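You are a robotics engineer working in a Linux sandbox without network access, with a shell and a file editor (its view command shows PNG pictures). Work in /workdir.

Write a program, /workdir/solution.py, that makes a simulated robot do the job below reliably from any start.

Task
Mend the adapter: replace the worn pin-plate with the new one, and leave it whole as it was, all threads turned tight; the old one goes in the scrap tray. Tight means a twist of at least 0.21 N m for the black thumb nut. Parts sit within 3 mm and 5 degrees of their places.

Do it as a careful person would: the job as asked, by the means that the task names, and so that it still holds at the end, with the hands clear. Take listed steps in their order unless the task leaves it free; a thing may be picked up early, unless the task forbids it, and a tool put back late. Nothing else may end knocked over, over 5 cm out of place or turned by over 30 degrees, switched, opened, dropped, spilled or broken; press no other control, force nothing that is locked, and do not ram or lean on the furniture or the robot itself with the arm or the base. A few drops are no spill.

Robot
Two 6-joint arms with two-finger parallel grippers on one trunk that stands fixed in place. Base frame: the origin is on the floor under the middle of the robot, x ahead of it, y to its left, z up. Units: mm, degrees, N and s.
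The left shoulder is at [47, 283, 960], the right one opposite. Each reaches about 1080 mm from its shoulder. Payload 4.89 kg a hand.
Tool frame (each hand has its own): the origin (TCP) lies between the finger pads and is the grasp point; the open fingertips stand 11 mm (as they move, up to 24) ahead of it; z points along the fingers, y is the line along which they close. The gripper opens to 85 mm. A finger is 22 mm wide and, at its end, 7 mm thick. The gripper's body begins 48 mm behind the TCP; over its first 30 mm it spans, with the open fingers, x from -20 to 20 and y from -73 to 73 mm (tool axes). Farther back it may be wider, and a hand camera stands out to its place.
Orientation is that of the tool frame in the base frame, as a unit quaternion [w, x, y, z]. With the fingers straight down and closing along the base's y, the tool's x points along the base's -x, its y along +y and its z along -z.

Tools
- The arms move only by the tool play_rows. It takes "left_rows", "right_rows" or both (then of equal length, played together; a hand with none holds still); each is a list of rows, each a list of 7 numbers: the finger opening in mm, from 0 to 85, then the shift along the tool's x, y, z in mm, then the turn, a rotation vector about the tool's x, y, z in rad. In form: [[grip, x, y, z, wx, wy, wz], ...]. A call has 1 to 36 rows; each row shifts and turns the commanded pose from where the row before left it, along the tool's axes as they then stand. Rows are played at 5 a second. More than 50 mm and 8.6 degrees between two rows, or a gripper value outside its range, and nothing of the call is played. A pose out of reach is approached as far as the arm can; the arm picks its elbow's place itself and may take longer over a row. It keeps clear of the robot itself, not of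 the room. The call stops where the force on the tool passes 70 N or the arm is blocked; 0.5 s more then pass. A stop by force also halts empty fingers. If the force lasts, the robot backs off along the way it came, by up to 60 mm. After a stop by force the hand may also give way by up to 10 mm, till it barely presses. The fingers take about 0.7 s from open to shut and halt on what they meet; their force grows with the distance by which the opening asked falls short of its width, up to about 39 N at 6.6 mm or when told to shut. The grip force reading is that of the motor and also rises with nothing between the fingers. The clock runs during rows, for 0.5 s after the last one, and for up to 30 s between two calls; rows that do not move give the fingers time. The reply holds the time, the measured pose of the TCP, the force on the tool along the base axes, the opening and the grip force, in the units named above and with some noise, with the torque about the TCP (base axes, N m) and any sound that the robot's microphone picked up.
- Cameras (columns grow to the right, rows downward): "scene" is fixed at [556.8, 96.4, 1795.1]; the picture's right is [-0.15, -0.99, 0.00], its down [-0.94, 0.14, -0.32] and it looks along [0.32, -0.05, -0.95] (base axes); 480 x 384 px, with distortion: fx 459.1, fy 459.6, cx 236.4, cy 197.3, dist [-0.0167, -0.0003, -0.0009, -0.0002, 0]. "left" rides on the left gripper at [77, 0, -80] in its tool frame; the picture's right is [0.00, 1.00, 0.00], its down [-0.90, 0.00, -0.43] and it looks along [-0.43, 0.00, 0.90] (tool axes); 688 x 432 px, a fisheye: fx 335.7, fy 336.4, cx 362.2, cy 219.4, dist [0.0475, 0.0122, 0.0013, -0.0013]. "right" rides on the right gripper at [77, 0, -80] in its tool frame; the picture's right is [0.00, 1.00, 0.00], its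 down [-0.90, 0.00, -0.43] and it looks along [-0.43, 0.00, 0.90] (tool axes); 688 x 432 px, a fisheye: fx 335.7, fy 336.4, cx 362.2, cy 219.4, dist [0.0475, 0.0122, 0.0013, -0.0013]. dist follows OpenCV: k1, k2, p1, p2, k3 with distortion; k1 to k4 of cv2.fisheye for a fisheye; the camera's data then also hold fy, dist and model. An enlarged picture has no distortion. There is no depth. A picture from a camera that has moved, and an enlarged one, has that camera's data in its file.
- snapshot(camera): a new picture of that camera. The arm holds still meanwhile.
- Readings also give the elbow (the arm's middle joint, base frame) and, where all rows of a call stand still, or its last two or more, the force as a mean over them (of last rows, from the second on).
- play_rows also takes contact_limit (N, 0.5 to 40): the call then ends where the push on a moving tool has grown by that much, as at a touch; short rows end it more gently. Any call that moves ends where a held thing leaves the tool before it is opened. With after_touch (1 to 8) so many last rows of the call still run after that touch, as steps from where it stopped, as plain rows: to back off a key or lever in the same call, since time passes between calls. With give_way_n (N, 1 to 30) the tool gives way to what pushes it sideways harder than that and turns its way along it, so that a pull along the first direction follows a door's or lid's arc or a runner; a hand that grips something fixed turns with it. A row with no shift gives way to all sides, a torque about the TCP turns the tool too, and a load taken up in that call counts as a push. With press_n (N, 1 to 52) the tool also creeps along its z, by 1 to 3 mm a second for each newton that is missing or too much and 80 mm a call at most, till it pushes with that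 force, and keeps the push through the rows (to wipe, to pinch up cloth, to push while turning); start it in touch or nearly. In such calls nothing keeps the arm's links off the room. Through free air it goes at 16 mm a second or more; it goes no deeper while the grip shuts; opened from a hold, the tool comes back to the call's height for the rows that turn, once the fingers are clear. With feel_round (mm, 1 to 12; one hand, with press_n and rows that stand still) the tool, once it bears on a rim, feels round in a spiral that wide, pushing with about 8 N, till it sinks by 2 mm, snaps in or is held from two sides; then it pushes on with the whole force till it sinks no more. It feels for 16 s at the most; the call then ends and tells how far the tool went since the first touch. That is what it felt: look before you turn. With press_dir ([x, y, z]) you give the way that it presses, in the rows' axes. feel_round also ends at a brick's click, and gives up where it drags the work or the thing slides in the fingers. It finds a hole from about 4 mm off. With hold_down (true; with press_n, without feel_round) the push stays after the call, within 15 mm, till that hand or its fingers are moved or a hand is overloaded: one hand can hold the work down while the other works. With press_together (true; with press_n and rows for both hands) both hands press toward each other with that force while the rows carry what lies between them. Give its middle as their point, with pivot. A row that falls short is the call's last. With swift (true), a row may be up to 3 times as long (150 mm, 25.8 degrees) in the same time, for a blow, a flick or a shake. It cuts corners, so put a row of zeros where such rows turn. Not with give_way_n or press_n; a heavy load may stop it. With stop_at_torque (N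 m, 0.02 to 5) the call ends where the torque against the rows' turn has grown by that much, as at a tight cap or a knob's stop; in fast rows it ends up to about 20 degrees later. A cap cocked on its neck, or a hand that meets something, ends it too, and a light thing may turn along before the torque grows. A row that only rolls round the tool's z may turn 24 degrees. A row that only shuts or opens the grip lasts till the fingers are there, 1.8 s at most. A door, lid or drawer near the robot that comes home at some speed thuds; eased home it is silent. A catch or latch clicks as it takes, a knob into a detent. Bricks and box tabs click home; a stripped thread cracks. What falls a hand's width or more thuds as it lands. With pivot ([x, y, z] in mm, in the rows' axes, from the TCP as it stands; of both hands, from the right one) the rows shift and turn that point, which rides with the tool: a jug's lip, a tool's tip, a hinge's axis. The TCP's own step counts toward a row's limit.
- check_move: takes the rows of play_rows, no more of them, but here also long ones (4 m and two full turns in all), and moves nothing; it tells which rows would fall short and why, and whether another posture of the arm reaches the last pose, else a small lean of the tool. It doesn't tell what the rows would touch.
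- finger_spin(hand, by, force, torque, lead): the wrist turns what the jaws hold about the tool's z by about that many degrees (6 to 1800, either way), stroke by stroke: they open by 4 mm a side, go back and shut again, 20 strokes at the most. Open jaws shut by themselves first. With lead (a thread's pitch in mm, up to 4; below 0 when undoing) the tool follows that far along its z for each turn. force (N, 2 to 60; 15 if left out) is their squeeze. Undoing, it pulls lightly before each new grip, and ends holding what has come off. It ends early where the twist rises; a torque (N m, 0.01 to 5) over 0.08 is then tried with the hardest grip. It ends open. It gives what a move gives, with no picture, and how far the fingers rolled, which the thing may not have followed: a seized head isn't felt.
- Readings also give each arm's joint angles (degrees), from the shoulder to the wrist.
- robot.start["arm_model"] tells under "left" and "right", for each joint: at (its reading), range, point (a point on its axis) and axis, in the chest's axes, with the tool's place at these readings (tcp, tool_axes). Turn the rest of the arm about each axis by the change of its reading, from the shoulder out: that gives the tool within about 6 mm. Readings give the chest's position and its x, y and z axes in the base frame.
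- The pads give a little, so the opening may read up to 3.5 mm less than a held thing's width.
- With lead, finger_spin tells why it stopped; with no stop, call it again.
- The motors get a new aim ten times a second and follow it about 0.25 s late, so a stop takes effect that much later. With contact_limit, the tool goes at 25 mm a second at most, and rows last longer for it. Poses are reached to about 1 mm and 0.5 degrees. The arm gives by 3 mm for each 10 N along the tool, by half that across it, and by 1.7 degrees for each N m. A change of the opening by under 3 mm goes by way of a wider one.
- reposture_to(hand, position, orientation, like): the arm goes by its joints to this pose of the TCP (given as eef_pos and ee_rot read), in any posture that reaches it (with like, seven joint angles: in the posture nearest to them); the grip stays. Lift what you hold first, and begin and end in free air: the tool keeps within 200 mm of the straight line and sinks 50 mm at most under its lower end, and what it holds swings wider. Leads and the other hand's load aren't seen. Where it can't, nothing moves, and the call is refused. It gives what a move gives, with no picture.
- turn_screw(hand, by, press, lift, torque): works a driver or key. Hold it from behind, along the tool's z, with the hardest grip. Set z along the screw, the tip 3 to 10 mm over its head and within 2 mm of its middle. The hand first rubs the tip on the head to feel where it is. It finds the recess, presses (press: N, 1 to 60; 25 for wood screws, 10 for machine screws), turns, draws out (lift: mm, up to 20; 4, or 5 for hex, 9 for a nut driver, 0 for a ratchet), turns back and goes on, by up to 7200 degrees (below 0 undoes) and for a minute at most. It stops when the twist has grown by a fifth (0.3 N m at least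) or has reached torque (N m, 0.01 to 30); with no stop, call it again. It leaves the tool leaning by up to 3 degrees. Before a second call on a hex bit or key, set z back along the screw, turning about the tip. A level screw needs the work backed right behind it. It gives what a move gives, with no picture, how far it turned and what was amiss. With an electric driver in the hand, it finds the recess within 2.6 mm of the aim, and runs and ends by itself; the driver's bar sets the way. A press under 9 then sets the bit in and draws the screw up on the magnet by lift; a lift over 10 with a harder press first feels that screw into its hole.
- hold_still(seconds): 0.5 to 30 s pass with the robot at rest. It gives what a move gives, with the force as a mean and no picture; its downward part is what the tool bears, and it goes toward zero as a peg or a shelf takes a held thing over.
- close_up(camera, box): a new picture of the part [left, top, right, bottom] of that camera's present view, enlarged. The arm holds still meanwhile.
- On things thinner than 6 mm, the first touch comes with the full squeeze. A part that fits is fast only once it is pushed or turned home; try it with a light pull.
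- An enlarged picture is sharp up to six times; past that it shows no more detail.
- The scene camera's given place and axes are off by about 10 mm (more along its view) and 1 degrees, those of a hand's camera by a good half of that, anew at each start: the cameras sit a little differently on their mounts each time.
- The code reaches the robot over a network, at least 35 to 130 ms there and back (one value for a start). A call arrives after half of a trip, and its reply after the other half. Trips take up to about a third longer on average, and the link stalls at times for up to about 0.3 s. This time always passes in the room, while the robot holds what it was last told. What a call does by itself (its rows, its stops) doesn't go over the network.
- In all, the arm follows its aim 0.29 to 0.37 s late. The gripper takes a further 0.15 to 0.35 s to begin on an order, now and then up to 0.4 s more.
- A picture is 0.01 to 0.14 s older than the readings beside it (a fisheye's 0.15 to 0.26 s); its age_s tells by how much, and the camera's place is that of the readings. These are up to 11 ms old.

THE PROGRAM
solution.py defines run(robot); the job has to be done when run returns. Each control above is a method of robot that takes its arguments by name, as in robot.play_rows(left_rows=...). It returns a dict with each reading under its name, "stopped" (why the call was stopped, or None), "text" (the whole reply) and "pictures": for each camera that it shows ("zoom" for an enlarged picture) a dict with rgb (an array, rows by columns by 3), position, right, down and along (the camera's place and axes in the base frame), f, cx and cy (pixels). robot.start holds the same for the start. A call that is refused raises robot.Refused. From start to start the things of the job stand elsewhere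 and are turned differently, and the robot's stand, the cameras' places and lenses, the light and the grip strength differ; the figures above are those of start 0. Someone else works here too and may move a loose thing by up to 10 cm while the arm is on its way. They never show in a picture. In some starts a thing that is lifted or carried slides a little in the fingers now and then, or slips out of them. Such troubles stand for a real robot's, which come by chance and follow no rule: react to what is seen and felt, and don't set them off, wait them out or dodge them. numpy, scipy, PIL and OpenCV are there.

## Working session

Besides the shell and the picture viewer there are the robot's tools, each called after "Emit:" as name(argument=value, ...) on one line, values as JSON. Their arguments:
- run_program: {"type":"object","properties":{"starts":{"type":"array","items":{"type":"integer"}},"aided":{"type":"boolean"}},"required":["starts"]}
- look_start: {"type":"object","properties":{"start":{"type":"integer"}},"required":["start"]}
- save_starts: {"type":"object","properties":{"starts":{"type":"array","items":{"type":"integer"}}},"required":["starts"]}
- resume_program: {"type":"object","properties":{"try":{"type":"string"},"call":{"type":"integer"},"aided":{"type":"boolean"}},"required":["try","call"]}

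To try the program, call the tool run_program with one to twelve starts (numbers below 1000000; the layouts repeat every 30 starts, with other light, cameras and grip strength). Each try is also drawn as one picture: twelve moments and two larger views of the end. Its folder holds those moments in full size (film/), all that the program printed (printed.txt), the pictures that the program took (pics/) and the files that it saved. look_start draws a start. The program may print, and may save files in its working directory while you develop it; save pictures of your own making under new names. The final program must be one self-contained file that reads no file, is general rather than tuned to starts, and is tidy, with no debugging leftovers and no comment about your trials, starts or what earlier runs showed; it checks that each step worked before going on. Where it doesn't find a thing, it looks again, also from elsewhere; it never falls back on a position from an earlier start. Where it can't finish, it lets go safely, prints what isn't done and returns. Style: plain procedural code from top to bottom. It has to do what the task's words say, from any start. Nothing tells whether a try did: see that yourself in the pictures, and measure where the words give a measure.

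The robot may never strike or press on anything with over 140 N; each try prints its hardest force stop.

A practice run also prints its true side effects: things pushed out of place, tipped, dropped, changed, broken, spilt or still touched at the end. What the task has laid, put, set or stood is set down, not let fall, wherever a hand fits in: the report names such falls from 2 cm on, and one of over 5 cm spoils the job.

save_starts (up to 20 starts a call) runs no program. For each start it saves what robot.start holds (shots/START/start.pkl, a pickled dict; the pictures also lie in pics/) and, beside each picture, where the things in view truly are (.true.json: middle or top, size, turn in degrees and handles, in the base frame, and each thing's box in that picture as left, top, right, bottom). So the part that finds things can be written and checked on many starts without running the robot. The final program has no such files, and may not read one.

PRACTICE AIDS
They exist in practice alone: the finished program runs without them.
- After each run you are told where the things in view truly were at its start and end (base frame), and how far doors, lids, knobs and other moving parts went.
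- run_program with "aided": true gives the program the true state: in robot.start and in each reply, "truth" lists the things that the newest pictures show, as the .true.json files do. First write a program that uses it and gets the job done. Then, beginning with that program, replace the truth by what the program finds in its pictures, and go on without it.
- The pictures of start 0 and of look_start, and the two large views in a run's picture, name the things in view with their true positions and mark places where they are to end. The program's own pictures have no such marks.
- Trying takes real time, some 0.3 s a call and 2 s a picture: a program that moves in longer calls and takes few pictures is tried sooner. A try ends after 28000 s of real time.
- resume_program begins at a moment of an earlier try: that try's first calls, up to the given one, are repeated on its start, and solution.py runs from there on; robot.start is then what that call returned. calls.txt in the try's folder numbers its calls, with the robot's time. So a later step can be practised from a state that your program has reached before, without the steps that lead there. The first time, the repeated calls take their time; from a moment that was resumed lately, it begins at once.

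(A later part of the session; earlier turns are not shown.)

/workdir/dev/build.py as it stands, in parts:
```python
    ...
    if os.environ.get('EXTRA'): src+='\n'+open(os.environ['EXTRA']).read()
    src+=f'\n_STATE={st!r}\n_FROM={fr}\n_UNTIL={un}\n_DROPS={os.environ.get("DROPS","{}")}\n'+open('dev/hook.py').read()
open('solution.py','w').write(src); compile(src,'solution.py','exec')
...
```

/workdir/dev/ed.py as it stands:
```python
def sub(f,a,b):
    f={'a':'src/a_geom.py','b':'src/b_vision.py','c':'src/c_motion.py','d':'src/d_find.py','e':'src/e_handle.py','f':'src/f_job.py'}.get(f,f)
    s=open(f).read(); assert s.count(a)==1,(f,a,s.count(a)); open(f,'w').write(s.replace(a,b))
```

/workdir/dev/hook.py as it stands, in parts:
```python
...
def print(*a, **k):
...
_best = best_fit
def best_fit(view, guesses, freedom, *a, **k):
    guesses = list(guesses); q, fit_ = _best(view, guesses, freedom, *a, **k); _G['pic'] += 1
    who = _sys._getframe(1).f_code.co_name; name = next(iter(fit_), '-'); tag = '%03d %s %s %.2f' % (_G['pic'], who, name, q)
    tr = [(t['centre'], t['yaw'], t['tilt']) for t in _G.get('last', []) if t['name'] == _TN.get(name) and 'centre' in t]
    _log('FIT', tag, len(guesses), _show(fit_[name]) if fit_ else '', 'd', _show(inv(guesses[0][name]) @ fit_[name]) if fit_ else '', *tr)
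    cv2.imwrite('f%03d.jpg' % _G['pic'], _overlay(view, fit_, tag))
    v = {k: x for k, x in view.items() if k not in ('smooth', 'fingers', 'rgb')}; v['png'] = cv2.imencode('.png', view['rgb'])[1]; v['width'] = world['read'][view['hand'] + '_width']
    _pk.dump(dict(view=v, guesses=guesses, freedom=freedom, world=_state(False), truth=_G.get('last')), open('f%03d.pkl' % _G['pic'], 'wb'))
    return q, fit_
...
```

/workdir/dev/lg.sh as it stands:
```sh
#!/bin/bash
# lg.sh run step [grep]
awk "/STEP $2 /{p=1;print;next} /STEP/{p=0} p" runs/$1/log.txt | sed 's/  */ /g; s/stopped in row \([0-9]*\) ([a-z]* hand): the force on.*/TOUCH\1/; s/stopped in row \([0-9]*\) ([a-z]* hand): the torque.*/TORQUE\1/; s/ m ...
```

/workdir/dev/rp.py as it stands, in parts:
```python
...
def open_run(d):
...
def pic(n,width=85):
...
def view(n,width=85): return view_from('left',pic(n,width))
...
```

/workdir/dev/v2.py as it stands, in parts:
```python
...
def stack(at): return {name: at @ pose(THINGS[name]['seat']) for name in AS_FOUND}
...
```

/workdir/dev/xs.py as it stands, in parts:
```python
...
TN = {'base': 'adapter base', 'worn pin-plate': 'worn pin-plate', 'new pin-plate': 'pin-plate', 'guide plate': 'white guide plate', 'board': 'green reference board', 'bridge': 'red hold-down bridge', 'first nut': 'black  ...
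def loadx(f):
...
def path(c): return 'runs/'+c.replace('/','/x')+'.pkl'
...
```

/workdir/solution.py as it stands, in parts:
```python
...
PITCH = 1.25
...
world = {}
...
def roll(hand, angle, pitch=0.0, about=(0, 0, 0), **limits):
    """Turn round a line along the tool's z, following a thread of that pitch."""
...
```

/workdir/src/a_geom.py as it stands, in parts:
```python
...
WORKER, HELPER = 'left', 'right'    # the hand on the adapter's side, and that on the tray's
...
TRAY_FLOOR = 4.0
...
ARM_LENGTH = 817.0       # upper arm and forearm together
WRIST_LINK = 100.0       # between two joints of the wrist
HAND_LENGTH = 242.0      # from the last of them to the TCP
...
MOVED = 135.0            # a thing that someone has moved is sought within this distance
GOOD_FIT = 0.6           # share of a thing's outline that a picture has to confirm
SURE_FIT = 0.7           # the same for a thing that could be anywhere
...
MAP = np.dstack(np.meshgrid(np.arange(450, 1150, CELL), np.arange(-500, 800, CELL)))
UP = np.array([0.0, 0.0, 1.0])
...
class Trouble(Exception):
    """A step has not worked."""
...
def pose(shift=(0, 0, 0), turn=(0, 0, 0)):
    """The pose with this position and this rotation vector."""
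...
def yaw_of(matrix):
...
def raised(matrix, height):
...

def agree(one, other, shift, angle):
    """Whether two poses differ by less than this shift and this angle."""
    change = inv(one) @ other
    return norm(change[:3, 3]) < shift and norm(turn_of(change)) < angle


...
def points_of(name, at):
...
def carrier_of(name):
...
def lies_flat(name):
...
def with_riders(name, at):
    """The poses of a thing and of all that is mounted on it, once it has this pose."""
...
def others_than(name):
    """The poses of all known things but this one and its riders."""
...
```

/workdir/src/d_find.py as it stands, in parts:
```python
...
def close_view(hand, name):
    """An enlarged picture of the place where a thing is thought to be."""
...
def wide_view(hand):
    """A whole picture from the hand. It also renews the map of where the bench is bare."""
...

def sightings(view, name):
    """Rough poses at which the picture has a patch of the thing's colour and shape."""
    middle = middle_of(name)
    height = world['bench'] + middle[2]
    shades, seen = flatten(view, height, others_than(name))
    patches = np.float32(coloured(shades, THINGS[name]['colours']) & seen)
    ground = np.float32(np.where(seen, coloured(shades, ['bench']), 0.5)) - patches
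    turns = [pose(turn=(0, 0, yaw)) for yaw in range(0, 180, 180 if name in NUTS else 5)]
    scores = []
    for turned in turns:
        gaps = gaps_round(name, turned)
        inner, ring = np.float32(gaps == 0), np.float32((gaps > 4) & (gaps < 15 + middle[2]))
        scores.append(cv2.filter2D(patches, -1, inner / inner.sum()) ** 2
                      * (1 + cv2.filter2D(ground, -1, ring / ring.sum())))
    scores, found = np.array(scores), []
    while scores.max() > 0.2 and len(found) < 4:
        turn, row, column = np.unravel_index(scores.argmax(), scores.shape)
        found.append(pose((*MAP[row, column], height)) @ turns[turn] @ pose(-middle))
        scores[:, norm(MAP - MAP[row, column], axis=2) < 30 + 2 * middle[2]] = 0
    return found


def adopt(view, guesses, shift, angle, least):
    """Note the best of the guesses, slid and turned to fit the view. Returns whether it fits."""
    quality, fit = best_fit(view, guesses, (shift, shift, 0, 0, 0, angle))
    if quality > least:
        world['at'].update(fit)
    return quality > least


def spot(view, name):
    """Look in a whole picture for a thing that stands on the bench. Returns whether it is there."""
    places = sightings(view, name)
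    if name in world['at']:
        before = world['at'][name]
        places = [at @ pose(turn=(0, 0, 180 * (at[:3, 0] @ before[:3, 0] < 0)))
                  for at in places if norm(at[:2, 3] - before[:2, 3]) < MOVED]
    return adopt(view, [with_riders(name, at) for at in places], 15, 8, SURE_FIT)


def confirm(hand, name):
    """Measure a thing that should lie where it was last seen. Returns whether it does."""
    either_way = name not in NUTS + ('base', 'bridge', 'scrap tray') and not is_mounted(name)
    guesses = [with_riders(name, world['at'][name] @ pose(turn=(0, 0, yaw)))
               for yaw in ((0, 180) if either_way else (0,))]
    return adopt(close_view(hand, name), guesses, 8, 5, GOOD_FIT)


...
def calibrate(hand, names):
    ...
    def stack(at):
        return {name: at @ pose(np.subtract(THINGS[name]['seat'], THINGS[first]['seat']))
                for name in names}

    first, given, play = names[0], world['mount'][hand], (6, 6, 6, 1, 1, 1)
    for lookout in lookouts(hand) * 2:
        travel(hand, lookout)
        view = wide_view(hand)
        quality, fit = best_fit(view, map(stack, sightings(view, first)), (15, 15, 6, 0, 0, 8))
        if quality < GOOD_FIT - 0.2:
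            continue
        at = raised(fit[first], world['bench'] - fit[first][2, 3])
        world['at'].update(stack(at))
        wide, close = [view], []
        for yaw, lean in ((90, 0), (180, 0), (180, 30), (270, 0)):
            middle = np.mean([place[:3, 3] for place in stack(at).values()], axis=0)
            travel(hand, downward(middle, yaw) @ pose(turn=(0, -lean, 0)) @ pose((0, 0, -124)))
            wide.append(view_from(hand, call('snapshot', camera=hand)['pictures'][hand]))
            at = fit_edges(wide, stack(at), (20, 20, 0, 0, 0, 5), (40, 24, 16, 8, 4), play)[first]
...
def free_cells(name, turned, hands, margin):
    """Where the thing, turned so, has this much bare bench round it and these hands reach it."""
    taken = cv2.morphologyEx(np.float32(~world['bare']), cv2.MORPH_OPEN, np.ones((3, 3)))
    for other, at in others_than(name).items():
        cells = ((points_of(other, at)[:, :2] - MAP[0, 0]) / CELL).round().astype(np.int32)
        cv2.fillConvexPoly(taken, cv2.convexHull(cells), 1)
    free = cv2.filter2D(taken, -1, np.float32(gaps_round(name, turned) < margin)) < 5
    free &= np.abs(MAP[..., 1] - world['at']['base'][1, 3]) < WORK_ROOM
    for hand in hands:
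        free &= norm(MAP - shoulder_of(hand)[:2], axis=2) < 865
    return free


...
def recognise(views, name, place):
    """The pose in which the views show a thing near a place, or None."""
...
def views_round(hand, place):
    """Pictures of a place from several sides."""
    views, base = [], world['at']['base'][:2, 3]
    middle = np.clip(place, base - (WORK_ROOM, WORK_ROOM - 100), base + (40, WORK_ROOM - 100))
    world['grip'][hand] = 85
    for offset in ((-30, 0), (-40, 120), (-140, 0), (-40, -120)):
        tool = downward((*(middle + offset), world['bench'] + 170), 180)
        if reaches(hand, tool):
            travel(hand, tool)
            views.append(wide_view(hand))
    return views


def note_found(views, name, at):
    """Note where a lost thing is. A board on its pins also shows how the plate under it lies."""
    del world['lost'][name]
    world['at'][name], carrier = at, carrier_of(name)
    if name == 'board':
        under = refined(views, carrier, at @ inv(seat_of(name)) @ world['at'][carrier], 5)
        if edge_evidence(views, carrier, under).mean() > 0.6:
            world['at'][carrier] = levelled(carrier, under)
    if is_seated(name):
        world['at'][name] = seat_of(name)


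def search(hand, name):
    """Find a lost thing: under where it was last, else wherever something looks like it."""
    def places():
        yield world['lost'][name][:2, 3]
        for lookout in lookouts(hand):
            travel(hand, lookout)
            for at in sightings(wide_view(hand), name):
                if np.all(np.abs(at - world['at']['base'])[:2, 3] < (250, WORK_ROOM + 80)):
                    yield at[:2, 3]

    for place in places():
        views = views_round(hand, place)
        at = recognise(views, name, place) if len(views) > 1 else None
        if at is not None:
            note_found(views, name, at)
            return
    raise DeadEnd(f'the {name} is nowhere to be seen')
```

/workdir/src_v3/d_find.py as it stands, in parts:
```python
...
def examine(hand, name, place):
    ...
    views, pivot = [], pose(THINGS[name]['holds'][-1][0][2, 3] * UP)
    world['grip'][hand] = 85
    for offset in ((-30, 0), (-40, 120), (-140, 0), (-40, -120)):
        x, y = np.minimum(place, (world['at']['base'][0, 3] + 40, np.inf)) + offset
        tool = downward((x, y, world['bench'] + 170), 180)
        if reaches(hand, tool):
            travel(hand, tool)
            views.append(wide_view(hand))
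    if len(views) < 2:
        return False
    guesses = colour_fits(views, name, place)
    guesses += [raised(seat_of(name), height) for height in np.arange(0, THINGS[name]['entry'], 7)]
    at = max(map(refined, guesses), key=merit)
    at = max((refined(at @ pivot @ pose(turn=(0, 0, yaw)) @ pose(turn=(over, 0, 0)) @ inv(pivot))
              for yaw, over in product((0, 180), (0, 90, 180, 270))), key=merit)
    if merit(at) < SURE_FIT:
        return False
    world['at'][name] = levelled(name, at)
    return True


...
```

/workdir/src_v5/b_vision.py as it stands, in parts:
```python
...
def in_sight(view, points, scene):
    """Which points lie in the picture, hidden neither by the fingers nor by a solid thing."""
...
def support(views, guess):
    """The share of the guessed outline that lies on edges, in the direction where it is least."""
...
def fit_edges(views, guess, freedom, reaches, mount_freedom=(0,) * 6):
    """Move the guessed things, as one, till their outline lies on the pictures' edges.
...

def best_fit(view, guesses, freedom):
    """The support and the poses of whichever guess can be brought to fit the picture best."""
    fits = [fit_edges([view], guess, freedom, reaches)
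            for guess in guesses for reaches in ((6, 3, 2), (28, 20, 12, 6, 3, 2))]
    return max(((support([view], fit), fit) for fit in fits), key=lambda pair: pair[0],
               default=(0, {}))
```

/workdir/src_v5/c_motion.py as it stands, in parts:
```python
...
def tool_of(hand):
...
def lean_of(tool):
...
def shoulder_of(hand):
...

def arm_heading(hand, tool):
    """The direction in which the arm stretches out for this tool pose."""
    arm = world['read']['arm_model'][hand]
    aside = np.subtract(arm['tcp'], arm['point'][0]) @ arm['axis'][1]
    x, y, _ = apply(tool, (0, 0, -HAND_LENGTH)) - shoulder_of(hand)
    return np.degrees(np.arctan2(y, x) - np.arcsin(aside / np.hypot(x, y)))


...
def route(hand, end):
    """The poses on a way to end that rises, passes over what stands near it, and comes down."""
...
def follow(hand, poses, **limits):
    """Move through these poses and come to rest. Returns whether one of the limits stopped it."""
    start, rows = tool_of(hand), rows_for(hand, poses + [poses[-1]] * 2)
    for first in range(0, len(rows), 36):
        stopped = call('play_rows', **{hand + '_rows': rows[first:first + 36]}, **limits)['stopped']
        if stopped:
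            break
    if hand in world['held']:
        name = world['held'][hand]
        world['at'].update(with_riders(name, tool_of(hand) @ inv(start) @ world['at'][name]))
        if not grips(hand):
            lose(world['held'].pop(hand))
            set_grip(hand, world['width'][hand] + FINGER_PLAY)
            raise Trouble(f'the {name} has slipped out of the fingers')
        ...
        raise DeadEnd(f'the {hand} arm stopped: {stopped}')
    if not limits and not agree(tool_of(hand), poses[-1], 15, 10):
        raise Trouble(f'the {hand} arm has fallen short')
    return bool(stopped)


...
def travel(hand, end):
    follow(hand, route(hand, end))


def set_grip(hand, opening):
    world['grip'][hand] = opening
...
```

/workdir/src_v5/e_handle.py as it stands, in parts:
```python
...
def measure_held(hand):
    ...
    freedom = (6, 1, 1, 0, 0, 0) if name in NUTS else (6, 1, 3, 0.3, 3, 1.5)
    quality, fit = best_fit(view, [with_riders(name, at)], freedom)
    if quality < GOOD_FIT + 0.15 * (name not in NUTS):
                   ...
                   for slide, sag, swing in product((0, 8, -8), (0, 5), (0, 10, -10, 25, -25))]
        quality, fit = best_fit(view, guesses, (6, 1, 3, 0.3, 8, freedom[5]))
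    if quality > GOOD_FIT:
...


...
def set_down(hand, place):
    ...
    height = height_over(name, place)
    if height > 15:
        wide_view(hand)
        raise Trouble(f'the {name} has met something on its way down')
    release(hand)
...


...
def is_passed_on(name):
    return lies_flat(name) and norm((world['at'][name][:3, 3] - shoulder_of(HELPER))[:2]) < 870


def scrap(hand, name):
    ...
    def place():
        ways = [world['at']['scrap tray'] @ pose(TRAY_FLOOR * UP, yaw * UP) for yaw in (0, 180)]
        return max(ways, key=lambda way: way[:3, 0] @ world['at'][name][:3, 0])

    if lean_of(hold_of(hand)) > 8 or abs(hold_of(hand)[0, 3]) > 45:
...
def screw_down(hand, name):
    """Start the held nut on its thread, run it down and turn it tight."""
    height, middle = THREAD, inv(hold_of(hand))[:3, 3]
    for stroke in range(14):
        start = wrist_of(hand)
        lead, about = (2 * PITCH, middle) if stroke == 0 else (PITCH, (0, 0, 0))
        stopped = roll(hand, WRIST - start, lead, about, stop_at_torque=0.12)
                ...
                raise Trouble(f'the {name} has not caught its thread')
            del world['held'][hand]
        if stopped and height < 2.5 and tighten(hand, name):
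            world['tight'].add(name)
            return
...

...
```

```bash
cd /workdir && cat > dev/lp.py <<'EOF'
exec(open('dev/rp.py').read())
import os
open_run(sys.argv[1]); lo=int(sys.argv[2]); hi=int(sys.argv[3]) if len(sys.argv)>3 else 9999
for f in sorted(glob.glob(RUN+'/pics/*.png')):
    n=int(os.path.basename(f).split('_')[0])
    if lo<=n<=hi: pic(n); T=tool_of('left'); print(os.path.basename(f)[:-4],T[:3,3].round(0),round(yaw_of(T)),round(lean_of(T)),end='; ')
EOF
python dev/lp.py runs/028_start42 300 | sed 's/  */ /g'; echo; python dev/lp.py runs/028_start45 160 | sed 's/  */ /g'
```

```text
347_zoom [835. 48. 896.] 120 0; 350_zoom [870. 260. 792.] 180 0; 356_zoom [836. 160. 893.] 180 0; 358_zoom [834. 159. 892.] -22 0; 364_zoom [833. 160. 878.] -22 1; 405_zoom [835. 161. 897.] 179 0; 406_zoom [835. 161. 897.] 179 0; 451_zoom [833. 159. 893.] -22 0; 453_zoom [833. 159. 893.] -22 0; 508_zoom [835. 161. 896.] 129 1; 510_zoom [835. 105. 930.] -180 0; 514_right [ 740. 1. 1029.] 180 0; 516_right [686. -72. 865.] 90 0; 517_zoom [686. -72. 865.] 90 0; 519_right [685. -75. 865.] 180 0; 520_zoom [685. -75. 865.] 180 0; 522_right [623. -75. 848.] 180 30; 523_zoom [623. -75. 848.] 180 30; 525_right [683. -75. 864.] -90 0; 526_zoom [683. -75. 864.] -90 0; 527_zoom [683. -75. 864.] -90 0; 530_zoom [685. -77. 788.] 89 0; 536_zoom [ 846. -208. 810.] 89 0; 537_zoom [ 846. -208. 810.] 89 0; 545_zoom [ 845. -206. 873.] 89 0; 
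168_zoom [835. 110. 900.] 90 0; 169_zoom [835. 110. 900.] 90 0; 180_zoom [684. 289. 822.] 90 0; 181_left [684. 289. 822.] 90 0; 189_zoom [834. 107. 878.] 90 0; 190_zoom [834. 107. 878.] 90 0; 200_zoom [791. 500. 804.] 90 0; 201_left [791. 500. 804.] 90 0; 209_zoom [836. 105. 876.] 90 0; 210_zoom [836. 105. 876.] 90 0; 220_zoom [686. -45. 802.] 90 0; 221_left [686. -45. 802.] 90 0; 230_zoom [867. 328. 789.] -106 0; 239_zoom [836. 104. 888.] -90 0; 240_zoom [836. 104. 888.] -90 0; 245_zoom [836. 104. 813.] -90 1; 248_zoom [836. 104. 838.] -90 1; 251_zoom [792. 501. 789.] 90 0; 261_zoom [839. 106. 887.] 90 0; 262_zoom [839. 106. 887.] 90 0; 272_zoom [837. 106. 834.] 90 0; 273_zoom [837. 106. 834.] 90 0; 283_zoom [836. 105. 824.] 89 0; 287_zoom [836. 104. 848.] 89 0; 290_zoom [684. 286. 810.] 89 0; 307_left [671. 264. 909.] 180 0; 310_left [660. 384. 908.] 180 0; 313_left [562. 262. 911.] -180 0; 316_left [661. 145. 913.] 180 0; 320_zoom [716. 224. 801.] 92 45; 333_left [668. 283. 909.] 180 0; 336_left [657. 406. 911.] 180 0; 339_left [559. 284. 912.] 180 0; 342_left [658. 166. 906.] -180 0; 344_left [ 751. 280. 1027.] 180 0; 347_left [685. 222. 911.] 180 0; 351_left [675. 342. 912.] 180 0; 354_left [574. 223. 908.] 180 0; 357_left [678. 103. 912.] -180 0; 359_left [ 751. 49. 1027.] 180 0; 362_left [682. 226. 909.] 180 0; 366_left [672. 345. 912.] 180 0; 369_left [579. 223. 910.] -180 0; 372_left [674. 106. 907.] 180 0; 375_zoom [714. 159. 806.] 89 45; 384_zoom [892. 364. 915.] -95 46; 385_left [892. 364. 915.] -95 46; 393_zoom [868. 381. 847.] -180 40; 403_zoom [876. 316. 819.] 90 45; 404_left [876. 316. 819.] 90 45; 412_zoom [874. 329. 809.] 90 0; 420_zoom [834. 107. 908.] -90 0; 421_zoom [834. 107. 908.] -90 0; 428_zoom [837. 104. 882.] -90 0; 431_zoom [779. 366. 792.] -180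 0; 441_zoom [835. 47. 891.] -180 0; 444_zoom [837. 47. 891.] -30 1; 453_zoom [837. 48. 877.] -30 1; 502_zoom [835. 49. 897.] 118 0; 505_zoom [762. 288. 792.] 180 0; 507_left [763. 288. 792.] 180 0; 510_zoom [756. 227. 792.] 150 0; 517_zoom [835. 162. 893.] 150 1; 519_zoom [838. 160. 892.] -22 1; 530_zoom [837. 160. 877.] -23 1; 575_zoom [835. 161. 897.] 137 0; 577_zoom [835. 107. 929.] 180 0; 581_right [ 741. -1. 1029.] -180 0; 583_right [677. -45. 866.] 90 0; 584_zoom [677. -45. 866.] 90 0; 586_right [685. -45. 862.] 180 0; 587_zoom [685. -45. 862.] 180 0; 589_right [621. -44. 846.] -180 30; 590_zoom [621. -44. 846.] -180 30; 592_right [685. -45. 864.] -90 0; 593_zoom [685. -45. 864.] -90 0; 594_zoom [685. -45. 864.] -90 0; 597_zoom [686. -43. 786.] 90 0; 604_zoom [ 847. -203. 810.] 90 0; 605_zoom [ 847. -203. 810.] 90 0; 613_zoom [ 847. -202. 872.] 90 0; 
```

```bash
cd /workdir && grep -n close_up runs/028_start42/calls.txt | awk -F: '{print $2}' | sed -n '36,60p' | tr '\n' ';'; echo; sed -n 310,370p runs/028_start42/calls.txt | awk '{printf "%s %.1f %s; ", $1, $2-p, $4; p=$2}'; p=runs/028_start42/pics; python dev/mont.py dev/o2.png 4 0.5 $p/356_zoom.png $p/358_zoom.png $p/364_zoom.png $p/405_zoom.png
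```

```text
299 657.0 s close_up;302 661.5 s close_up;308 674.8 s close_up;310 677.6 s close_up;315 687.1 s close_up;354 777.1 s close_up;355 777.4 s close_up;398 878.5 s close_up;400 880.1 s close_up;453 990.2 s close_up;455 993.6 s close_up;461 1010.4 s close_up;464 1015.0 s close_up;467 1018.4 s close_up;470 1024.3 s close_up;471 1024.4 s close_up;474 1031.9 s close_up;480 1045.7 s close_up;481 1045.8 s close_up;488 1058.6 s close_up;
310 677.6 close_up; 311 1.4 play_rows; 312 1.4 play_rows; 313 1.7 play_rows; 314 5.0 play_rows; 315 0.0 close_up; 316 4.3 play_rows; 317 1.4 play_rows; 318 1.3 play_rows; 319 1.4 play_rows; 320 1.3 play_rows; 321 2.0 play_rows; 322 4.0 play_rows; 323 1.3 play_rows; 324 2.0 play_rows; 325 3.9 play_rows; 326 1.8 play_rows; 327 4.0 play_rows; 328 1.4 play_rows; 329 1.9 play_rows; 330 4.0 play_rows; 331 1.7 play_rows; 332 4.0 play_rows; 333 1.3 play_rows; 334 2.0 play_rows; 335 3.9 play_rows; 336 1.6 play_rows; 337 3.9 play_rows; 338 1.4 play_rows; 339 1.9 play_rows; 340 4.0 play_rows; 341 1.7 play_rows; 342 4.0 play_rows; 343 1.3 play_rows; 344 1.8 play_rows; 345 3.9 play_rows; 346 1.8 play_rows; 347 3.9 play_rows; 348 1.4 play_rows; 349 1.9 play_rows; 350 2.4 play_rows; 351 1.4 play_rows; 352 0.3 check_move; 353 2.4 play_rows; 354 0.1 close_up; 355 0.3 close_up; 356 1.4 play_rows; 357 2.5 play_rows; 358 1.4 play_rows; 359 2.7 play_rows; 360 1.4 play_rows; 361 2.0 play_rows; 362 3.9 play_rows; 363 1.6 play_rows; 364 3.9 play_rows; 365 1.4 play_rows; 366 1.9 play_rows; 367 4.0 play_rows; 368 2.2 play_rows; 369 4.1 play_rows; 370 1.4 play_rows; 
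```

View /workdir/dev/o2.png

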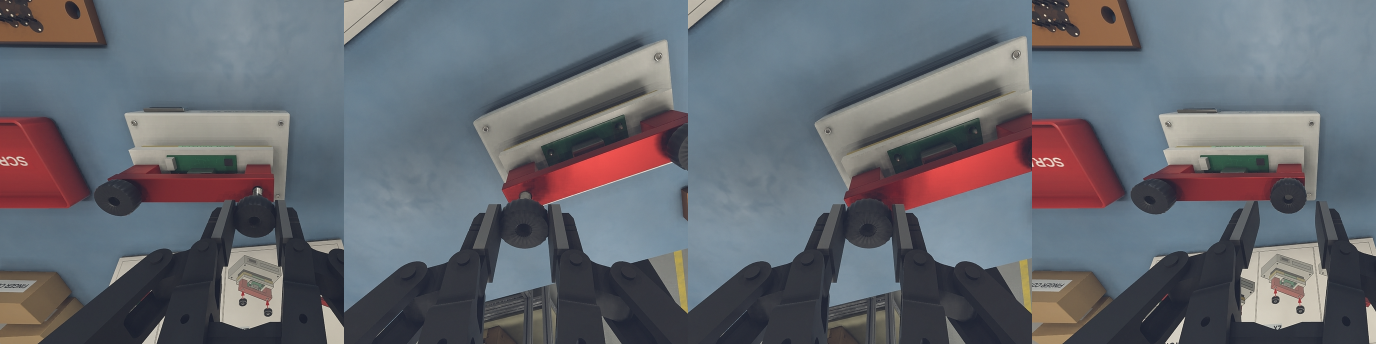

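```bash
cd /workdir && python dev/build.py final && cat >> solution.py <<'EOF'


def run(robot):
    world.update(robot=robot, read=dict(robot.start), grip={'left': 0}, held={}, at={})
    def show(tag):
        r = world['read']; print(tag, r['time'], r['left_eef_pos'], round(yaw_of(tool_of('left')), 1), r['left_joint angles'][6], r['left_ft_force'], r['left_moment'], r['left_width'], r['stopped'])
    show('start')
    roll('left', 167 - abs(world['read']['left_joint angles'][6]) * -1, PITCH, stop_at_torque=0.12); show('stroke')
    for i in range(8):
        try: roll('left', 5, PITCH)
        except Trouble as t: print(t)
        show('step')
    raise SystemExit
EOF
```

```text
1551 lines 67735 bytes
```

Emit:
resume_program(try="028_start42", call=349, aided=true)

```text
start 42: the program ran to its end; ended at 784 s after 9 calls; force stops 0; side effects: ad nut0 is still touched; picture: runs/030_start42/film.png
truly, at the start (base frame, mm): pin-plate middle [773.0, 341.0, 751.0], turned -176.0 degrees; white guide plate middle [835.0, 105.0, 811.0], turned -90.0 degrees; green reference board middle [835.0, 105.0, 819.0], turned -90.0 degrees; red hold-down bridge middle [835.0, 105.0, 828.0], turned -90.0 degrees; black thumb nut middle [835.0, 161.0, 852.0], turned -90.0 degrees; black thumb nut middle [835.0, 49.0, 852.0], turned -90.0 degrees; worn pin-plate middle [835.0, 105.0, 801.0], turned -90.0 degrees; scrap tray top [845.0, -205.0, 744.0], turned -90.0 degrees; adapter base middle [833.0, 105.0, 798.0], turned -90.0 degrees; scrap tray middle [845.0, -205.0, 757.0], turned -90.0 degrees
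truly, at the end (base frame, mm): pin-plate middle [835.0, 105.0, 801.0], turned -90.0 degrees; white guide plate middle [835.0, 106.0, 811.0], turned -90.0 degrees; green reference board middle [835.0, 106.0, 819.0], turned -90.0 degrees; red hold-down bridge middle [835.0, 105.0, 828.0], turned -90.0 degrees; black thumb nut middle [835.0, 161.0, 852.0], turned -47.0 degrees; black thumb nut middle [835.0, 49.0, 852.0], turned -41.0 degrees; worn pin-plate middle [685.0, -75.0, 751.0], turned -90.0 degrees; scrap tray top [845.0, -205.0, 744.0], turned -90.0 degrees; adapter base middle [833.0, 105.0, 798.0], turned -90.0 degrees; adapter leaflet middle [1115.0, 109.0, 873.0], turned -83.0 degrees; scrap tray middle [845.0, -205.0, 757.0], turned -90.0 degrees; carton of heat sleeves middle [1125.0, 425.0, 762.0], turned -88.0 degrees
start 770.5 [835.2, 160.9, 872.2] -21.9 167.2 [1.5, 0.9, 1.6] [0.04, -0.02, -0.01] 29.5 None
stroke 772.9 [834.9, 160.9, 871.5] 167.1 -3.8 [1.8, 0.7, 0.1] [0.17, -0.04, -0.25] 28.8 stopped in row 9 (left hand): the torque grew by the amount asked; the commanded pose is now the measured one
step 774.3 [834.9, 160.9, 871.5] 164.3 -6.7 [0.2, 0.8, 0.4] [-0.23, 0.12, 0.29] 28.8 None
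step 775.6 [834.8, 160.9, 871.4] 159.5 -11.4 [0.6, 1.9, -1.1] [0.11, -0.04, 0.36] 29.0 None
step 777.0 [834.8, 160.9, 871.4] 154.6 -16.3 [-0.4, 0.9, -0.8] [0.16, -0.16, 0.38] 29.0 None
step 778.3 [834.8, 160.9, 871.3] 149.5 -21.4 [0.0, -1.4, 0.6] [-0.1, 0.19, 0.43] 29.0 None
step 779.7 [834.9, 160.9, 871.3] 144.8 -26.2 [-2.3, -0.1, 1.2] [0.07, 0.02, 0.49] 29.0 None
step 781.0 [834.8, 160.9, 871.2] 139.7 -31.3 [-0.4, -0.7, 0.2] [0.17, -0.22, 0.29] 29.7 None
step 782.4 [834.8, 160.9, 871.2] 134.5 -36.5 [1.1, 0.5, -0.6] [-0.05, -0.06, 0.35] 29.9 None
step 783.7 [834.8, 160.9, 871.1] 129.4 -41.4 [0.7, 0.3, 1.3] [0.02, 0.06, 0.28] 29.9 None
```

```bash
cd /workdir && for r in runs/027_* runs/022_*; do for s in 11 12; do bash dev/lg.sh ${r#runs/} $s . 140 | grep -B1 -A3 feel_down | grep -v FIT | awk '{$1="";$2="";print}' | sed 's/ q .* F/ F/; s/Mz.*w [0-9.]*//' | head -4 | tr '\n' '|' | cut -c1-330; echo " ${r#runs/} $s"; done; done | grep feel
```

```text
  lower l 14 [834.9 161.6 881.0] [337.7 -0.3 -0.4] F [-0.8 0.3 -0.9]  TOUCH8|  feel_down slide_on l 3 [834.6 161.3 878.1] [337.9 -0.5 -0.6] F [-2.9 -0.2 0.1]  the left tool went since t|  roll screw_down l 16 [834.5 161.1 876.8] [ 4.1 -0.3 -0.8] F [0.8 0.6 3.8] |  on_thread l 3 [834.6 161.1 876.8] [ 4.2 -0.3 -0.7] F [-0.3 0.1 0.
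  lower l 14 [837.1 99.5 881.8] [333.5 0.4 0.3] F [0.3 0.4 0.2]  TOUCH5|  feel_down slide_on l 3 [835.2 98.6 877.0] [333.5 0.5 0.2] F [-0.8 1.3 -0.1]  the left tool went since the|  roll screw_down l 16 [835.5 98.7 875.8] [-0.8 0.3 -0. ] F [-0.1 1.8 3.3] |  on_thread l 3 [835.5 98.6 875.8] [-0.8 0.5 0.1] F [-3.9 0.1 2.6] |
  lower l 14 [835.8 210.3 881.4] [341.2 0.3 -0.2] F [-0.8 -0.7 -0.9]  TOUCH6|  feel_down slide_on l 3 [835.5 210.8 877.7] [340.7 0.1 -0.2] F [-1.9 2.9 3.4]  the left tool went since the|  roll screw_down l 16 [835.4 210.9 876.7] [7.5 0. 0. ] F [-6.6 2.4 9.0] |  on_thread l 3 [835.4 210.9 876.7] [ 7.5 0. -0.1] F [-2.5 4.5 5.4] |
  lower l 14 [833.9 -0.5 884.5] [327.2 -0.4 0.1] F [0.7 0.3 0.5]  TOUCH5|  feel_down slide_on l 3 [835.9 -1.8 880.5] [327.4 0.1 0.1] F [-0.4 1.0 0.3]  the left tool went since the fi|  align l 3 [835.5 -1.1 882.7] [327.3 -0.2 0.2] F [1.3 -0.8 -0.1] | |
  lower l 14 [897.9 162.9 883.1] [338.6 -0.3 0.2] F [0.3 0.2 0.9]  TOUCH6|  feel_down slide_on l 3 [897.1 164.3 878.8] [338.4 0.7 0.6] F [-0.3 0.2 0.8]  the left tool went since the|  roll screw_down l 16 [897.0 164.5 877.4] [4.4 0.4 0.5] F [-2.2 1.3 3.4] |  on_thread l 3 [897.0 164.5 877.4] [4.6 0.2 0.6] F [-0.9 1.3 -0.7] |
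  lower l 14 [885.3 49.4 881.7] [331. -0.6 0.1] F [-1.9 -1.1 -0.1]  TOUCH7|  feel_down slide_on l 3 [885.3 49.2 879.6] [331. -0.2 -0.4] F [-6.9 0.8 4.7]  the left tool went since the f|  roll screw_down l 16 [884.9 49.2 878.3] [-2.3 -0.4 -0.3] F [-8.1 1.4 7.9] |  on_thread l 3 [884.9 49.2 878.3] [-2.3 -0.5 -0.3] F [-5.1 2.2 5.5]
  lower l 14 [836.9 48.3 883.5] [329.9 0.4 -0.2] F [0.1 -0.3 0.2]  TOUCH7|  feel_down slide_on l 3 [834.4 48.8 879.7] [330. 0.4 -0.5] F [-0.1 -0.1 0.3]  the left tool went since the fi|  roll screw_down l 16 [834.4 48.9 878.4] [-3.8 0.1 -0.3] F [0.3 0.6 2.3] |  on_thread l 3 [834.4 48.9 878.4] [-3.8 0.1 -0.3] F [-1.7 -1.5 0.5] |
  lower l 14 [884.6 100.1 882.2] [334.5 0.2 0.1] F [0.3 -1.4 0.5]  TOUCH7|  feel_down slide_on l 3 [884.6 99.2 878.2] [334. 0.2 -0.1] F [0.4 -1.0 1.1]  the left tool went since the f|  roll screw_down l 16 [884.6 99.0 877.0] [0.2 0.1 0. ] F [-0.4 -0.2 4.9] |  on_thread l 3 [884.6 99.0 877.0] [0.3 0.1 0. ] F [0.1 0.0 4.0] |
  lower l 14 [884.5 47.8 883.1] [330.9 -0.1 0.1] F [0.1 0.7 0.4]  TOUCH7|  feel_down slide_on l 3 [884.2 48.9 879.3] [330.9 0.5 0.5] F [1.0 -0.3 0.4]  the left tool went since the fi|  roll screw_down l 16 [884.4 48.9 877.8] [-2.7 0.6 0.4] F [-1.1 0.2 4.8] |  on_thread l 3 [884.4 48.9 877.9] [-2.9 0.6 0.4] F [0.1 -1.3 0.6] |
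  lower l 14 [834.5 99.9 881.5] [333.1 0.2 0.1] F [-0.6 -0.6 -0.7]  TOUCH7|  feel_down slide_on l 3 [834.8 99.0 878.8] [332.7 0.1 -0.2] F [0.4 -0.4 0.2]  the left tool went since the|  roll screw_down l 16 [834.8 99.0 877.7] [-0.2 -0. -0.2] F [0.4 0.5 2.0] |  on_thread l 3 [834.8 99.0 877.7] [-0.2 -0. -0.2] F [-0.4 0.6 -0.1] |
  lower l 14 [834.7 211.4 880.9] [341.4 0.1 0.5] F [1.6 -1.9 -0.4]  TOUCH8|  feel_down slide_on l 3 [835.1 211.4 879.3] [341.5 0.2 1.5] F [-9.6 6.6 5.9]  the left tool went since the f|  roll screw_down l 16 [835.2 211.0 877.4] [7.8 0.4 1.4] F [-8.1 3.8 8.3] |  on_thread l 3 [835.3 211.0 877.4] [7.8 0.4 1.4] F [-9.4 5.4 3.8] |
```

```bash
cd /workdir && cat > /tmp/e.py <<'EOF'
exec(open('dev/ed.py').read())
# fits over several views
sub('b','''def best_fit(view, guesses, freedom):
    """The support and the poses of whichever guess can be brought to fit the picture best."""
    fits = [fit_edges([view], guess, freedom, reaches)
            for guess in guesses for reaches in ((6, 3, 2), (28, 20, 12, 6, 3, 2))]
    return max(((support([view], fit), fit) for fit in fits), key=lambda pair: pair[0],
''','''def best_fit(views, guesses, freedom):
    """The support and the poses of whichever guess can be brought to fit the pictures best."""
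    fits = [fit_edges(views, guess, freedom, reaches)
            for guess in guesses for reaches in ((6, 3, 2), (28, 20, 12, 6, 3, 2))]
    return max(((support(views, fit), fit) for fit in fits), key=lambda pair: pair[0],
''')
sub('d','''def adopt(view, guesses, shift, angle, least):
    """Note the best of the guesses, slid and turned to fit the view. Returns whether it fits."""
    quality, fit = best_fit(view, guesses,''','''def adopt(views, guesses, shift, angle, least):
    """Note the best of the guesses, slid and turned to fit the views. Returns whether it fits."""
    quality, fit = best_fit(views, guesses,''')
sub('d','''        places = [at @ pose(turn=(0, 0, 180 * (at[:3, 0] @ before[:3, 0] < 0)))
                  for at in places if norm(at[:2, 3] - before[:2, 3]) < MOVED]
    return adopt(view, [''','''        places = [pointed_like(before, at) for at in places if norm((at - before)[:2, 3]) < MOVED]
    return adopt([view], [''')
sub('d',"adopt(close_view(hand, name), guesses","adopt([close_view(hand, name)], guesses")
sub('e',"best_fit(view, [with_riders(name, at)], freedom)","best_fit([view], [with_riders(name, at)], freedom)")
sub('e',"best_fit(view, guesses, (6","best_fit([view], guesses, (6")
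sub('a','''def agree(one''','''def pointed_like(model, matrix):
    """The pose, given half a turn if its x points against the model's."""
    return matrix @ pose(turn=(0, 0, 180 * (matrix[:3, 0] @ model[:3, 0] < 0)))


def agree(one''')
sub('e','''        ways = [world['at']['scrap tray'] @ pose(TRAY_FLOOR * UP, yaw * UP) for yaw in (0, 180)]
        return max(ways, key=lambda way: way[:3, 0] @ world['at'][name][:3, 0])
''','''        return pointed_like(world['at'][name], raised(world['at']['scrap tray'], TRAY_FLOOR))
''')
# reach
sub('a','''WRIST_LINK =''','''REACH = 865.0            # a hand works on the bench up to this far from under its shoulder
WRIST_LINK =''')
sub('c','''def arm_heading''','''def stretch(hand, places):
    """How far these places on the bench lie beyond the hand's easy reach."""
    return norm(places - shoulder_of(hand)[:2], axis=-1) - REACH


def arm_heading''')
sub('d',"free &= norm(MAP - shoulder_of(hand)[:2], axis=2) < 865","free &= stretch(hand, MAP) < 0")
sub('e',"norm((world['at'][name][:3, 3] - shoulder_of(HELPER))[:2]) < 870","stretch(HELPER, world['at'][name][:2, 3]) < 5")
sub('d','''def sightings(view, name):''','''def sightings(view, name, count=4):''')
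sub('d',"len(found) < 4:","len(found) < count:")
sub('d','''        quality, fit = best_fit(view, map(stack, sightings(view, first)), (15, 15, 6, 0, 0, 8))
        if quality < GOOD_FIT - 0.2:
''','''        guesses = [stack(at) for at in sightings(view, first, 10) if stretch(hand, at[:2, 3]) < 60]
        quality, fit = best_fit([view], guesses, (15, 15, 6, 0, 0, 8))
        if quality < SURE_FIT:
''')
# falling short
sub('c','''    if not limits and not agree(tool_of(hand), poses[-1], 15, 10):
        raise Trouble(f'the {hand} arm has fallen short')
''','')
sub('c','''    follow(hand, route(hand, end))
''','''    follow(hand, route(hand, end))
    if not agree(tool_of(hand), end, 15, 10):
        raise Trouble(f'the {hand} arm has fallen short')
''')
# a place that is taken
sub('e','''    if height > 15:
        wide_view(hand)
''','''    if height > 15:
        world['bare'][norm(MAP - place[:2, 3], axis=2) < 75] = False
''')
# the adapter slides
sub('e','''            del world['held'][hand]
''','''            del world['held'][hand]
            confirm(hand, 'base')
''')
sub('e','''    """Start the held nut on its thread, run it down and turn it tight."""
''','''    """Start the held nut on its thread, run it down and turn it tight.

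    The adapter stands loose and may slide as the nut is started, so it is located anew then.
    """
''')
sub('d','''    """Pictures of a place from several sides."""''','''    """Pictures of a place from several sides. They also show if the adapter has been shifted."""''')
sub('d','''            views.append(wide_view(hand))
    return views
''','''            views.append(wide_view(hand))
    if views:
        adopt(views, [with_riders('base', world['at']['base'])], 8, 5, SURE_FIT + 0.1)
    return views
''')
sub('d','''    """Note where a lost thing is. A board on its pins also shows how the plate under it lies."""
    del world['lost'][name]
    world['at'][name], carrier = at, carrier_of(name)
''','''    """Note where a lost thing is. A board on its pins also shows how the plate under it lies."""
    before, carrier = world['lost'].pop(name), carrier_of(name)
    world['at'][name] = pointed_like(before, at) if name == 'bridge' else at
''')
EOF
python /tmp/e.py; awk 'length>100 {print FILENAME": "FNR}' src/*.py; grep -n "best_fit(\|adopt(" src/*.py
python - <<'EOF'
import re
s=open('dev/hook.py').read()
s=s.replace("def best_fit(view, guesses, freedom, *a, **k):\n    guesses = list(guesses); q, fit_ = _best(view, guesses,","def best_fit(views, guesses, freedom, *a, **k):\n    view = views[0]; guesses = list(guesses); q, fit_ = _best(views, guesses,")
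open('dev/hook.py','w').write(s)
EOF
cat > dev/v4.py <<'EOF'
exec(open('dev/xs.py').read())
for f in sorted(glob.glob('runs/027*/x0[0-5]*.pkl'))[::2]+sorted(glob.glob('runs/022*/x0[0-5]*.pkl'))[::2]:
    d=loadx(f); b=world['at']['base']; q,fit=best_fit(d['views'],[with_riders('base',b)],(8,8,0,0,0,5))
    tr=[(t['centre'][:2],t['yaw']) for t in d['truth'] if t['name']=='adapter base']
    print(f[5:],d['name'],d['views'][0]['hand'],len(d['views']),len(fit),round(q,2),show(b)[[0,1,5]],show(inv(b)@fit['base'])[[0,1,5]],*tr)
EOF
timeout 300 python dev/v4.py
```

```text
src/b_vision.py:146:def best_fit(views, guesses, freedom):
src/d_find.py:86:def adopt(views, guesses, shift, angle, least):
src/d_find.py:88:    quality, fit = best_fit(views, guesses, (shift, shift, 0, 0, 0, angle))
src/d_find.py:100:    return adopt([view], [with_riders(name, at) for at in places], 15, 8, SURE_FIT)
src/d_find.py:108:    return adopt([close_view(hand, name)], guesses, 8, 5, GOOD_FIT)
src/d_find.py:161:        quality, fit = best_fit([view], guesses, (15, 15, 6, 0, 0, 8))
src/d_find.py:334:        adopt(views, [with_riders('base', world['at']['base'])], 8, 5, SURE_FIT + 0.1)
src/e_handle.py:176:    quality, fit = best_fit([view], [with_riders(name, at)], freedom)
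src/e_handle.py:181:        quality, fit = best_fit([view], guesses, (6, 1, 3, 0.3, 8, freedom[5]))
027_start1/x016.pkl guide plate left 4 2 0.99 [885.32 104.99  89.86] [-1.31  0.68  0.08] ([883.0, 105.0], -90.0)
027_start1/x022.pkl guide plate left 4 2 0.99 [885.32 104.99  89.86] [-1.41  0.58 -0.01] ([883.0, 105.0], -90.0)
027_start1/x029.pkl new pin-plate left 3 1 0.94 [885.09 105.07  89.96] [-0.37  0.56 -0.12] ([883.0, 105.0], -90.0)
027_start1/x031.pkl new pin-plate left 3 1 0.98 [885.09 105.07  89.96] [-0.36  0.5  -0.21] ([883.0, 105.0], -90.0)
027_start1/x033.pkl new pin-plate left 3 1 0.97 [885.09 105.07  89.96] [-0.54  0.5  -0.13] ([883.0, 105.0], -90.0)
027_start1/x035.pkl new pin-plate left 3 1 0.97 [885.09 105.07  89.96] [-0.57  0.43 -0.17] ([883.0, 105.0], -90.0)
027_start1/x037.pkl new pin-plate left 3 1 0.96 [885.09 105.07  89.96] [-0.52  0.48 -0.16] ([883.0, 105.0], -90.0)
027_start1/x039.pkl new pin-plate left 3 1 0.97 [885.09 105.07  89.96] [-0.47  0.49 -0.16] ([883.0, 105.0], -90.0)
027_start11/x006.pkl first nut left 4 6 0.97 [834.92 104.79  90.1 ] [-0.22  0.13 -0.07] ([833.0, 105.0], -90.0)
027_start17/x039.pkl first nut left 4 6 0.98 [835.77 155.52  90.27] [-1.45  0.73 -0.24] ([833.0, 155.0], -90.0)
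027_start2/x026.pkl guide plate left 4 2 0.99 [835.    54.93  89.91] [-0.46  0.14  0.02] ([833.0, 55.0], -90.0)
027_start2/x028.pkl board left 4 2 0.99 [835.    54.93  89.91] [-0.45  0.15 -0.05] ([833.0, 55.0], -90.0)
027_start2/x030.pkl board left 4 2 0.99 [835.    54.93  89.91] [-0.55 -0.15 -0.22] ([833.0, 55.0], -90.0)
027_start2/x032.pkl board left 4 2 0.99 [835.    54.93  89.91] [-0.62 -0.24 -0.04] ([833.0, 55.0], -90.0)
027_start2/x045.pkl second nut left 4 5 0.98 [834.96  55.37  89.95] [-0.55  0.01 -0.15] ([833.0, 55.0], -90.0)
027_start21/x028.pkl bridge left 4 4 0.99 [891.56 108.65  85.05] [-0.24 -0.26 -0.12] ([890.0, 109.0], -95.0)
027_start24/x024.pkl guide plate left 4 2 0.85 [885.13 104.93  89.92] [-0.29  0.06  0.04] ([883.0, 105.0], -90.0)
027_start24/x039.pkl second nut left 4 5 0.98 [884.97 105.13  90.06] [-1.09  0.03 -0.12] ([883.0, 105.0], -90.0)
027_start26/x010.pkl second nut left 4 5 0.96 [885.07 105.17  90.12] [-0.4  -0.4  -0.12] ([883.0, 105.0], -90.0)
027_start26/x027.pkl board left 4 2 0.94 [885.18 105.08  90.2 ] [ 0.14  0.13 -0.03] ([883.0, 105.0], -90.0)
027_start26/x058.pkl worn pin-plate right 4 7 0.7 [884.96 105.33  90.22] [-7.33 -2.   -0.88] ([883.0, 105.0], -90.0)
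027_start4/x015.pkl guide plate left 4 2 0.99 [834.92 105.01  90.15] [-0.49 -0.97 -0.07] ([833.0, 105.0], -90.0)
027_start4/x049.pkl worn pin-plate right 4 7 0.95 [834.95 105.01  90.53] [ 1.97 -0.99  0.21] ([833.0, 105.0], -90.0)
027_start5/x016.pkl board left 4 2 0.99 [834.94 104.72  90.16] [-0.11 -0.26 -0.04] ([833.0, 105.0], -90.0)
027_start9/x018.pkl worn pin-plate left 4 1 0.97 [885.03 155.15  89.87] [-0.72  0.41 -0.07] ([883.0, 155.0], -90.0)
027_start9/x048.pkl worn pin-plate left 4 7 0.98 [885.11 155.41  89.96] [-0.36  0.67  0.12] ([883.0, 155.0], -90.0)
022_start0/x007.pkl new pin-plate left 4 7 0.98 [884.92 105.    89.87] [-0.76 -0.32 -0.08] ([883.0, 105.0], -90.0)
022_start10/x007.pkl new pin-plate left 4 7 0.98 [834.97 204.91  90.1 ] [ 0.36 -0.32 -0.  ] ([833.0, 205.0], -90.0)
022_start3/x006.pkl new pin-plate left 4 7 0.97 [834.97 155.08  90.39] [ 0.67 -0.02 -0.22] ([833.0, 155.0], -90.0)
```

```bash
cd /workdir && cat > /tmp/e.py <<'EOF'
exec(open('dev/ed.py').read())
sub('d','''def sightings(view, name, count=4):
    """Rough poses at which the picture has a patch of the thing's colour and shape."""''','''def sightings(view, name):
    """Rough poses at which the picture has a patch of the thing's colour and shape, best first."""''')
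sub('d',"len(found) < count:","len(found) < 10:")
sub('d',"sightings(view, first, 10)","sightings(view, first)")
sub('d',"for at in places], 15, 8, SURE_FIT)","for at in places[:4]], 15, 8, SURE_FIT)")
sub('d',"sightings(wide_view(hand), name):","sightings(wide_view(hand), name)[:4]:")
sub('d','''    """Pictures of a place from several sides. They also show if the adapter has been shifted."""''','''    """Pictures of a place from several sides."""''')
sub('d','''    if views:
        adopt(views, [with_riders('base', world['at']['base'])], 8, 5, SURE_FIT + 0.1)
    return views
''','''    return views


def review(views):
    """Locate the known things on the bench anew, as far as they show; they may have shifted."""
    for name in list(filter(lies_flat, world['at'])):
        at = world['at'][name]
        if not adopt(views, [with_riders(name, at)], 8, 5, SURE_FIT + 0.1):
            for view in views:
                if all(in_sight(view, points_of(name, at), others_than(name))) and spot(view, name):
                    break
''')
sub('d','''        at = recognise(views, name, place) if len(views) > 1 else None
        if at is not None:
''','''        if len(views) < 2:
            continue
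        review(views)
        at = recognise(views, name, place)
        if at is not None:
''')
EOF
python /tmp/e.py; awk 'length>100 {print FILENAME": "FNR}' src/*.py
cat > dev/v4.py <<'EOF'
exec(open('dev/xs.py').read())
seen=set()
for f in (sorted(glob.glob('runs/02[2-7]*/x0[0-5]*.pkl')))[int(sys.argv[1])::2]:
    d=loadx(f); key=(f[:18],d['name'])
    if key in seen: continue
    seen.add(key); b=dict(world['at']); t=time.time(); review(d['views'])
    print(f[5:],d['name'],'%.0fs'%(time.time()-t),*[(n,show(inv(b[n])@a)[[0,1,5]].round(1).tolist(),a[:2,3].round().tolist(),[t['centre'][:2] for t in d['truth'] if t['name']==TN[n] and 'centre' in t]) for n,a in world['at'].items() if lies_flat(n) and norm((a-b[n])[:2,3])>2.5],flush=True)
EOF
export OMP_NUM_THREADS=1; timeout 200 python dev/v4.py 0 > /tmp/a 2>&1 & timeout 200 python dev/v4.py 1 >/tmp/b 2>&1; wait; cat /tmp/a /tmp/b | cut -c1-250
```

```text
022_start0/x007.pkl new pin-plate 1s
022_start10/x007.pkl new pin-plate 1s
022_start3/x006.pkl new pin-plate 1s
023_start3/x006.pkl new pin-plate 1s
024_start10/x009.pkl new pin-plate 1s
024_start3/x008.pkl new pin-plate 1s
024_start8/x009.pkl new pin-plate 1s
025_start14/x011.pkl new pin-plate 1s
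025_start8/x007.pkl new pin-plate 1s
026_start1/x009.pkl new pin-plate 1s
026_start14/x008.pkl new pin-plate 1s
026_start8/x007.pkl new pin-plate 1s
027_start1/x016.pkl guide plate 1s
027_start1/x029.pkl new pin-plate 1s
027_start11/x006.pkl first nut 1s
027_start17/x039.pkl first nut 1s
027_start2/x026.pkl guide plate 1s
027_start2/x028.pkl board 1s
027_start2/x045.pkl second nut 1s
027_start21/x028.pkl bridge 2s ('second nut', [54.8, -65.1, -90.1], [988.0, 425.0], [[800.0, 230.0], [988.0, 425.0]]) ('first nut', [0.4, -4.1, -0.0], [800.0, 230.0], [[800.0, 230.0], [988.0, 425.0]])
027_start24/x024.pkl guide plate 1s
027_start24/x039.pkl second nut 1s
027_start26/x010.pkl second nut 1s ('new pin-plate', [0.8, 2.4, -2.4], [853.0, 435.0], [[853.0, 435.0]])
027_start26/x027.pkl board 1s ('first nut', [0.4, 2.6, -0.0], [852.0, 285.0], [[854.0, 286.0], [776.0, 308.0]]) ('scrap tray', [-2.6, 0.3, -0.1], [896.0, -206.0], [[895.0, -205.0]])
027_start26/x058.pkl worn pin-plate 1s
027_start4/x015.pkl guide plate 2s ('first nut', [43.2, -82.1, -90.0], [902.0, 348.0], [[815.0, 305.0], [740.0, 312.0]])
027_start4/x049.pkl worn pin-plate 1s
027_start5/x016.pkl board 1s
027_start9/x018.pkl worn pin-plate 1s ('guide plate', [-1.4, 2.2, 0.1], [745.0, 9.0], [[746.0, 9.0]]) ('new pin-plate', [-2.6, 0.6, -0.0], [852.0, 474.0], [[852.0, 474.0]])
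022_start0/x009.pkl new pin-plate 1s
022_start10/x034.pkl guide plate 2s ('second nut', [-65.4, -28.1, -90.0], [923.0, 320.0], [[717.0, 385.0], [923.0, 321.0]])
023_start10/x010.pkl new pin-plate 1s
024_start10/x007.pkl new pin-plate 1s
024_start3/x006.pkl new pin-plate 1s
024_start8/x007.pkl new pin-plate 1s
025_start14/x010.pkl new pin-plate 1s
025_start8/x009.pkl new pin-plate 1s
026_start1/x007.pkl new pin-plate 1s
026_start14/x007.pkl new pin-plate 1s
026_start8/x009.pkl new pin-plate 1s
027_start1/x017.pkl board 1s
027_start1/x028.pkl new pin-plate 1s
027_start11/x033.pkl second nut 1s ('first nut', [2.1, 1.6, 0.0], [853.0, 219.0], [[854.0, 219.0], [874.0, 235.0]])
027_start17/x053.pkl worn pin-plate 1s
027_start2/x027.pkl board 1s
027_start2/x029.pkl guide plate 1s
027_start21/x006.pkl first nut 1s ('base', [3.5, -7.4, -5.2], [892.0, 108.0], [[890.0, 109.0]])
027_start21/x056.pkl worn pin-plate 1s ('scrap tray', [-2.6, 1.1, -0.3], [895.0, -208.0], [[895.0, -205.0]])
027_start24/x025.pkl board 2s
027_start24/x054.pkl worn pin-plate 1s ('base', [-5.7, -7.8, -1.2], [893.0, 99.0], [[883.0, 105.0]])
027_start26/x026.pkl guide plate 1s ('worn pin-plate', [2.6, -1.5, 0.1], [712.0, 420.0], [[713.0, 419.0]])
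027_start26/x057.pkl worn pin-plate 1s
027_start4/x016.pkl board 1s
027_start5/x015.pkl guide plate 3s ('new pin-plate', [0.1, -3.3, 0.2], [804.0, 268.0], [[800.0, 265.0]])
027_start5/x024.pkl new pin-plate 4s ('first nut', [-94.7, -32.8, -89.9], [895.0, 245.0], [[895.0, 245.0], [707.0, 235.0]])
027_start9/x020.pkl new pin-plate 1s ('guide plate', [-1.6, 2.0, 0.2], [745.0, 8.0], [[746.0, 9.0]])
```

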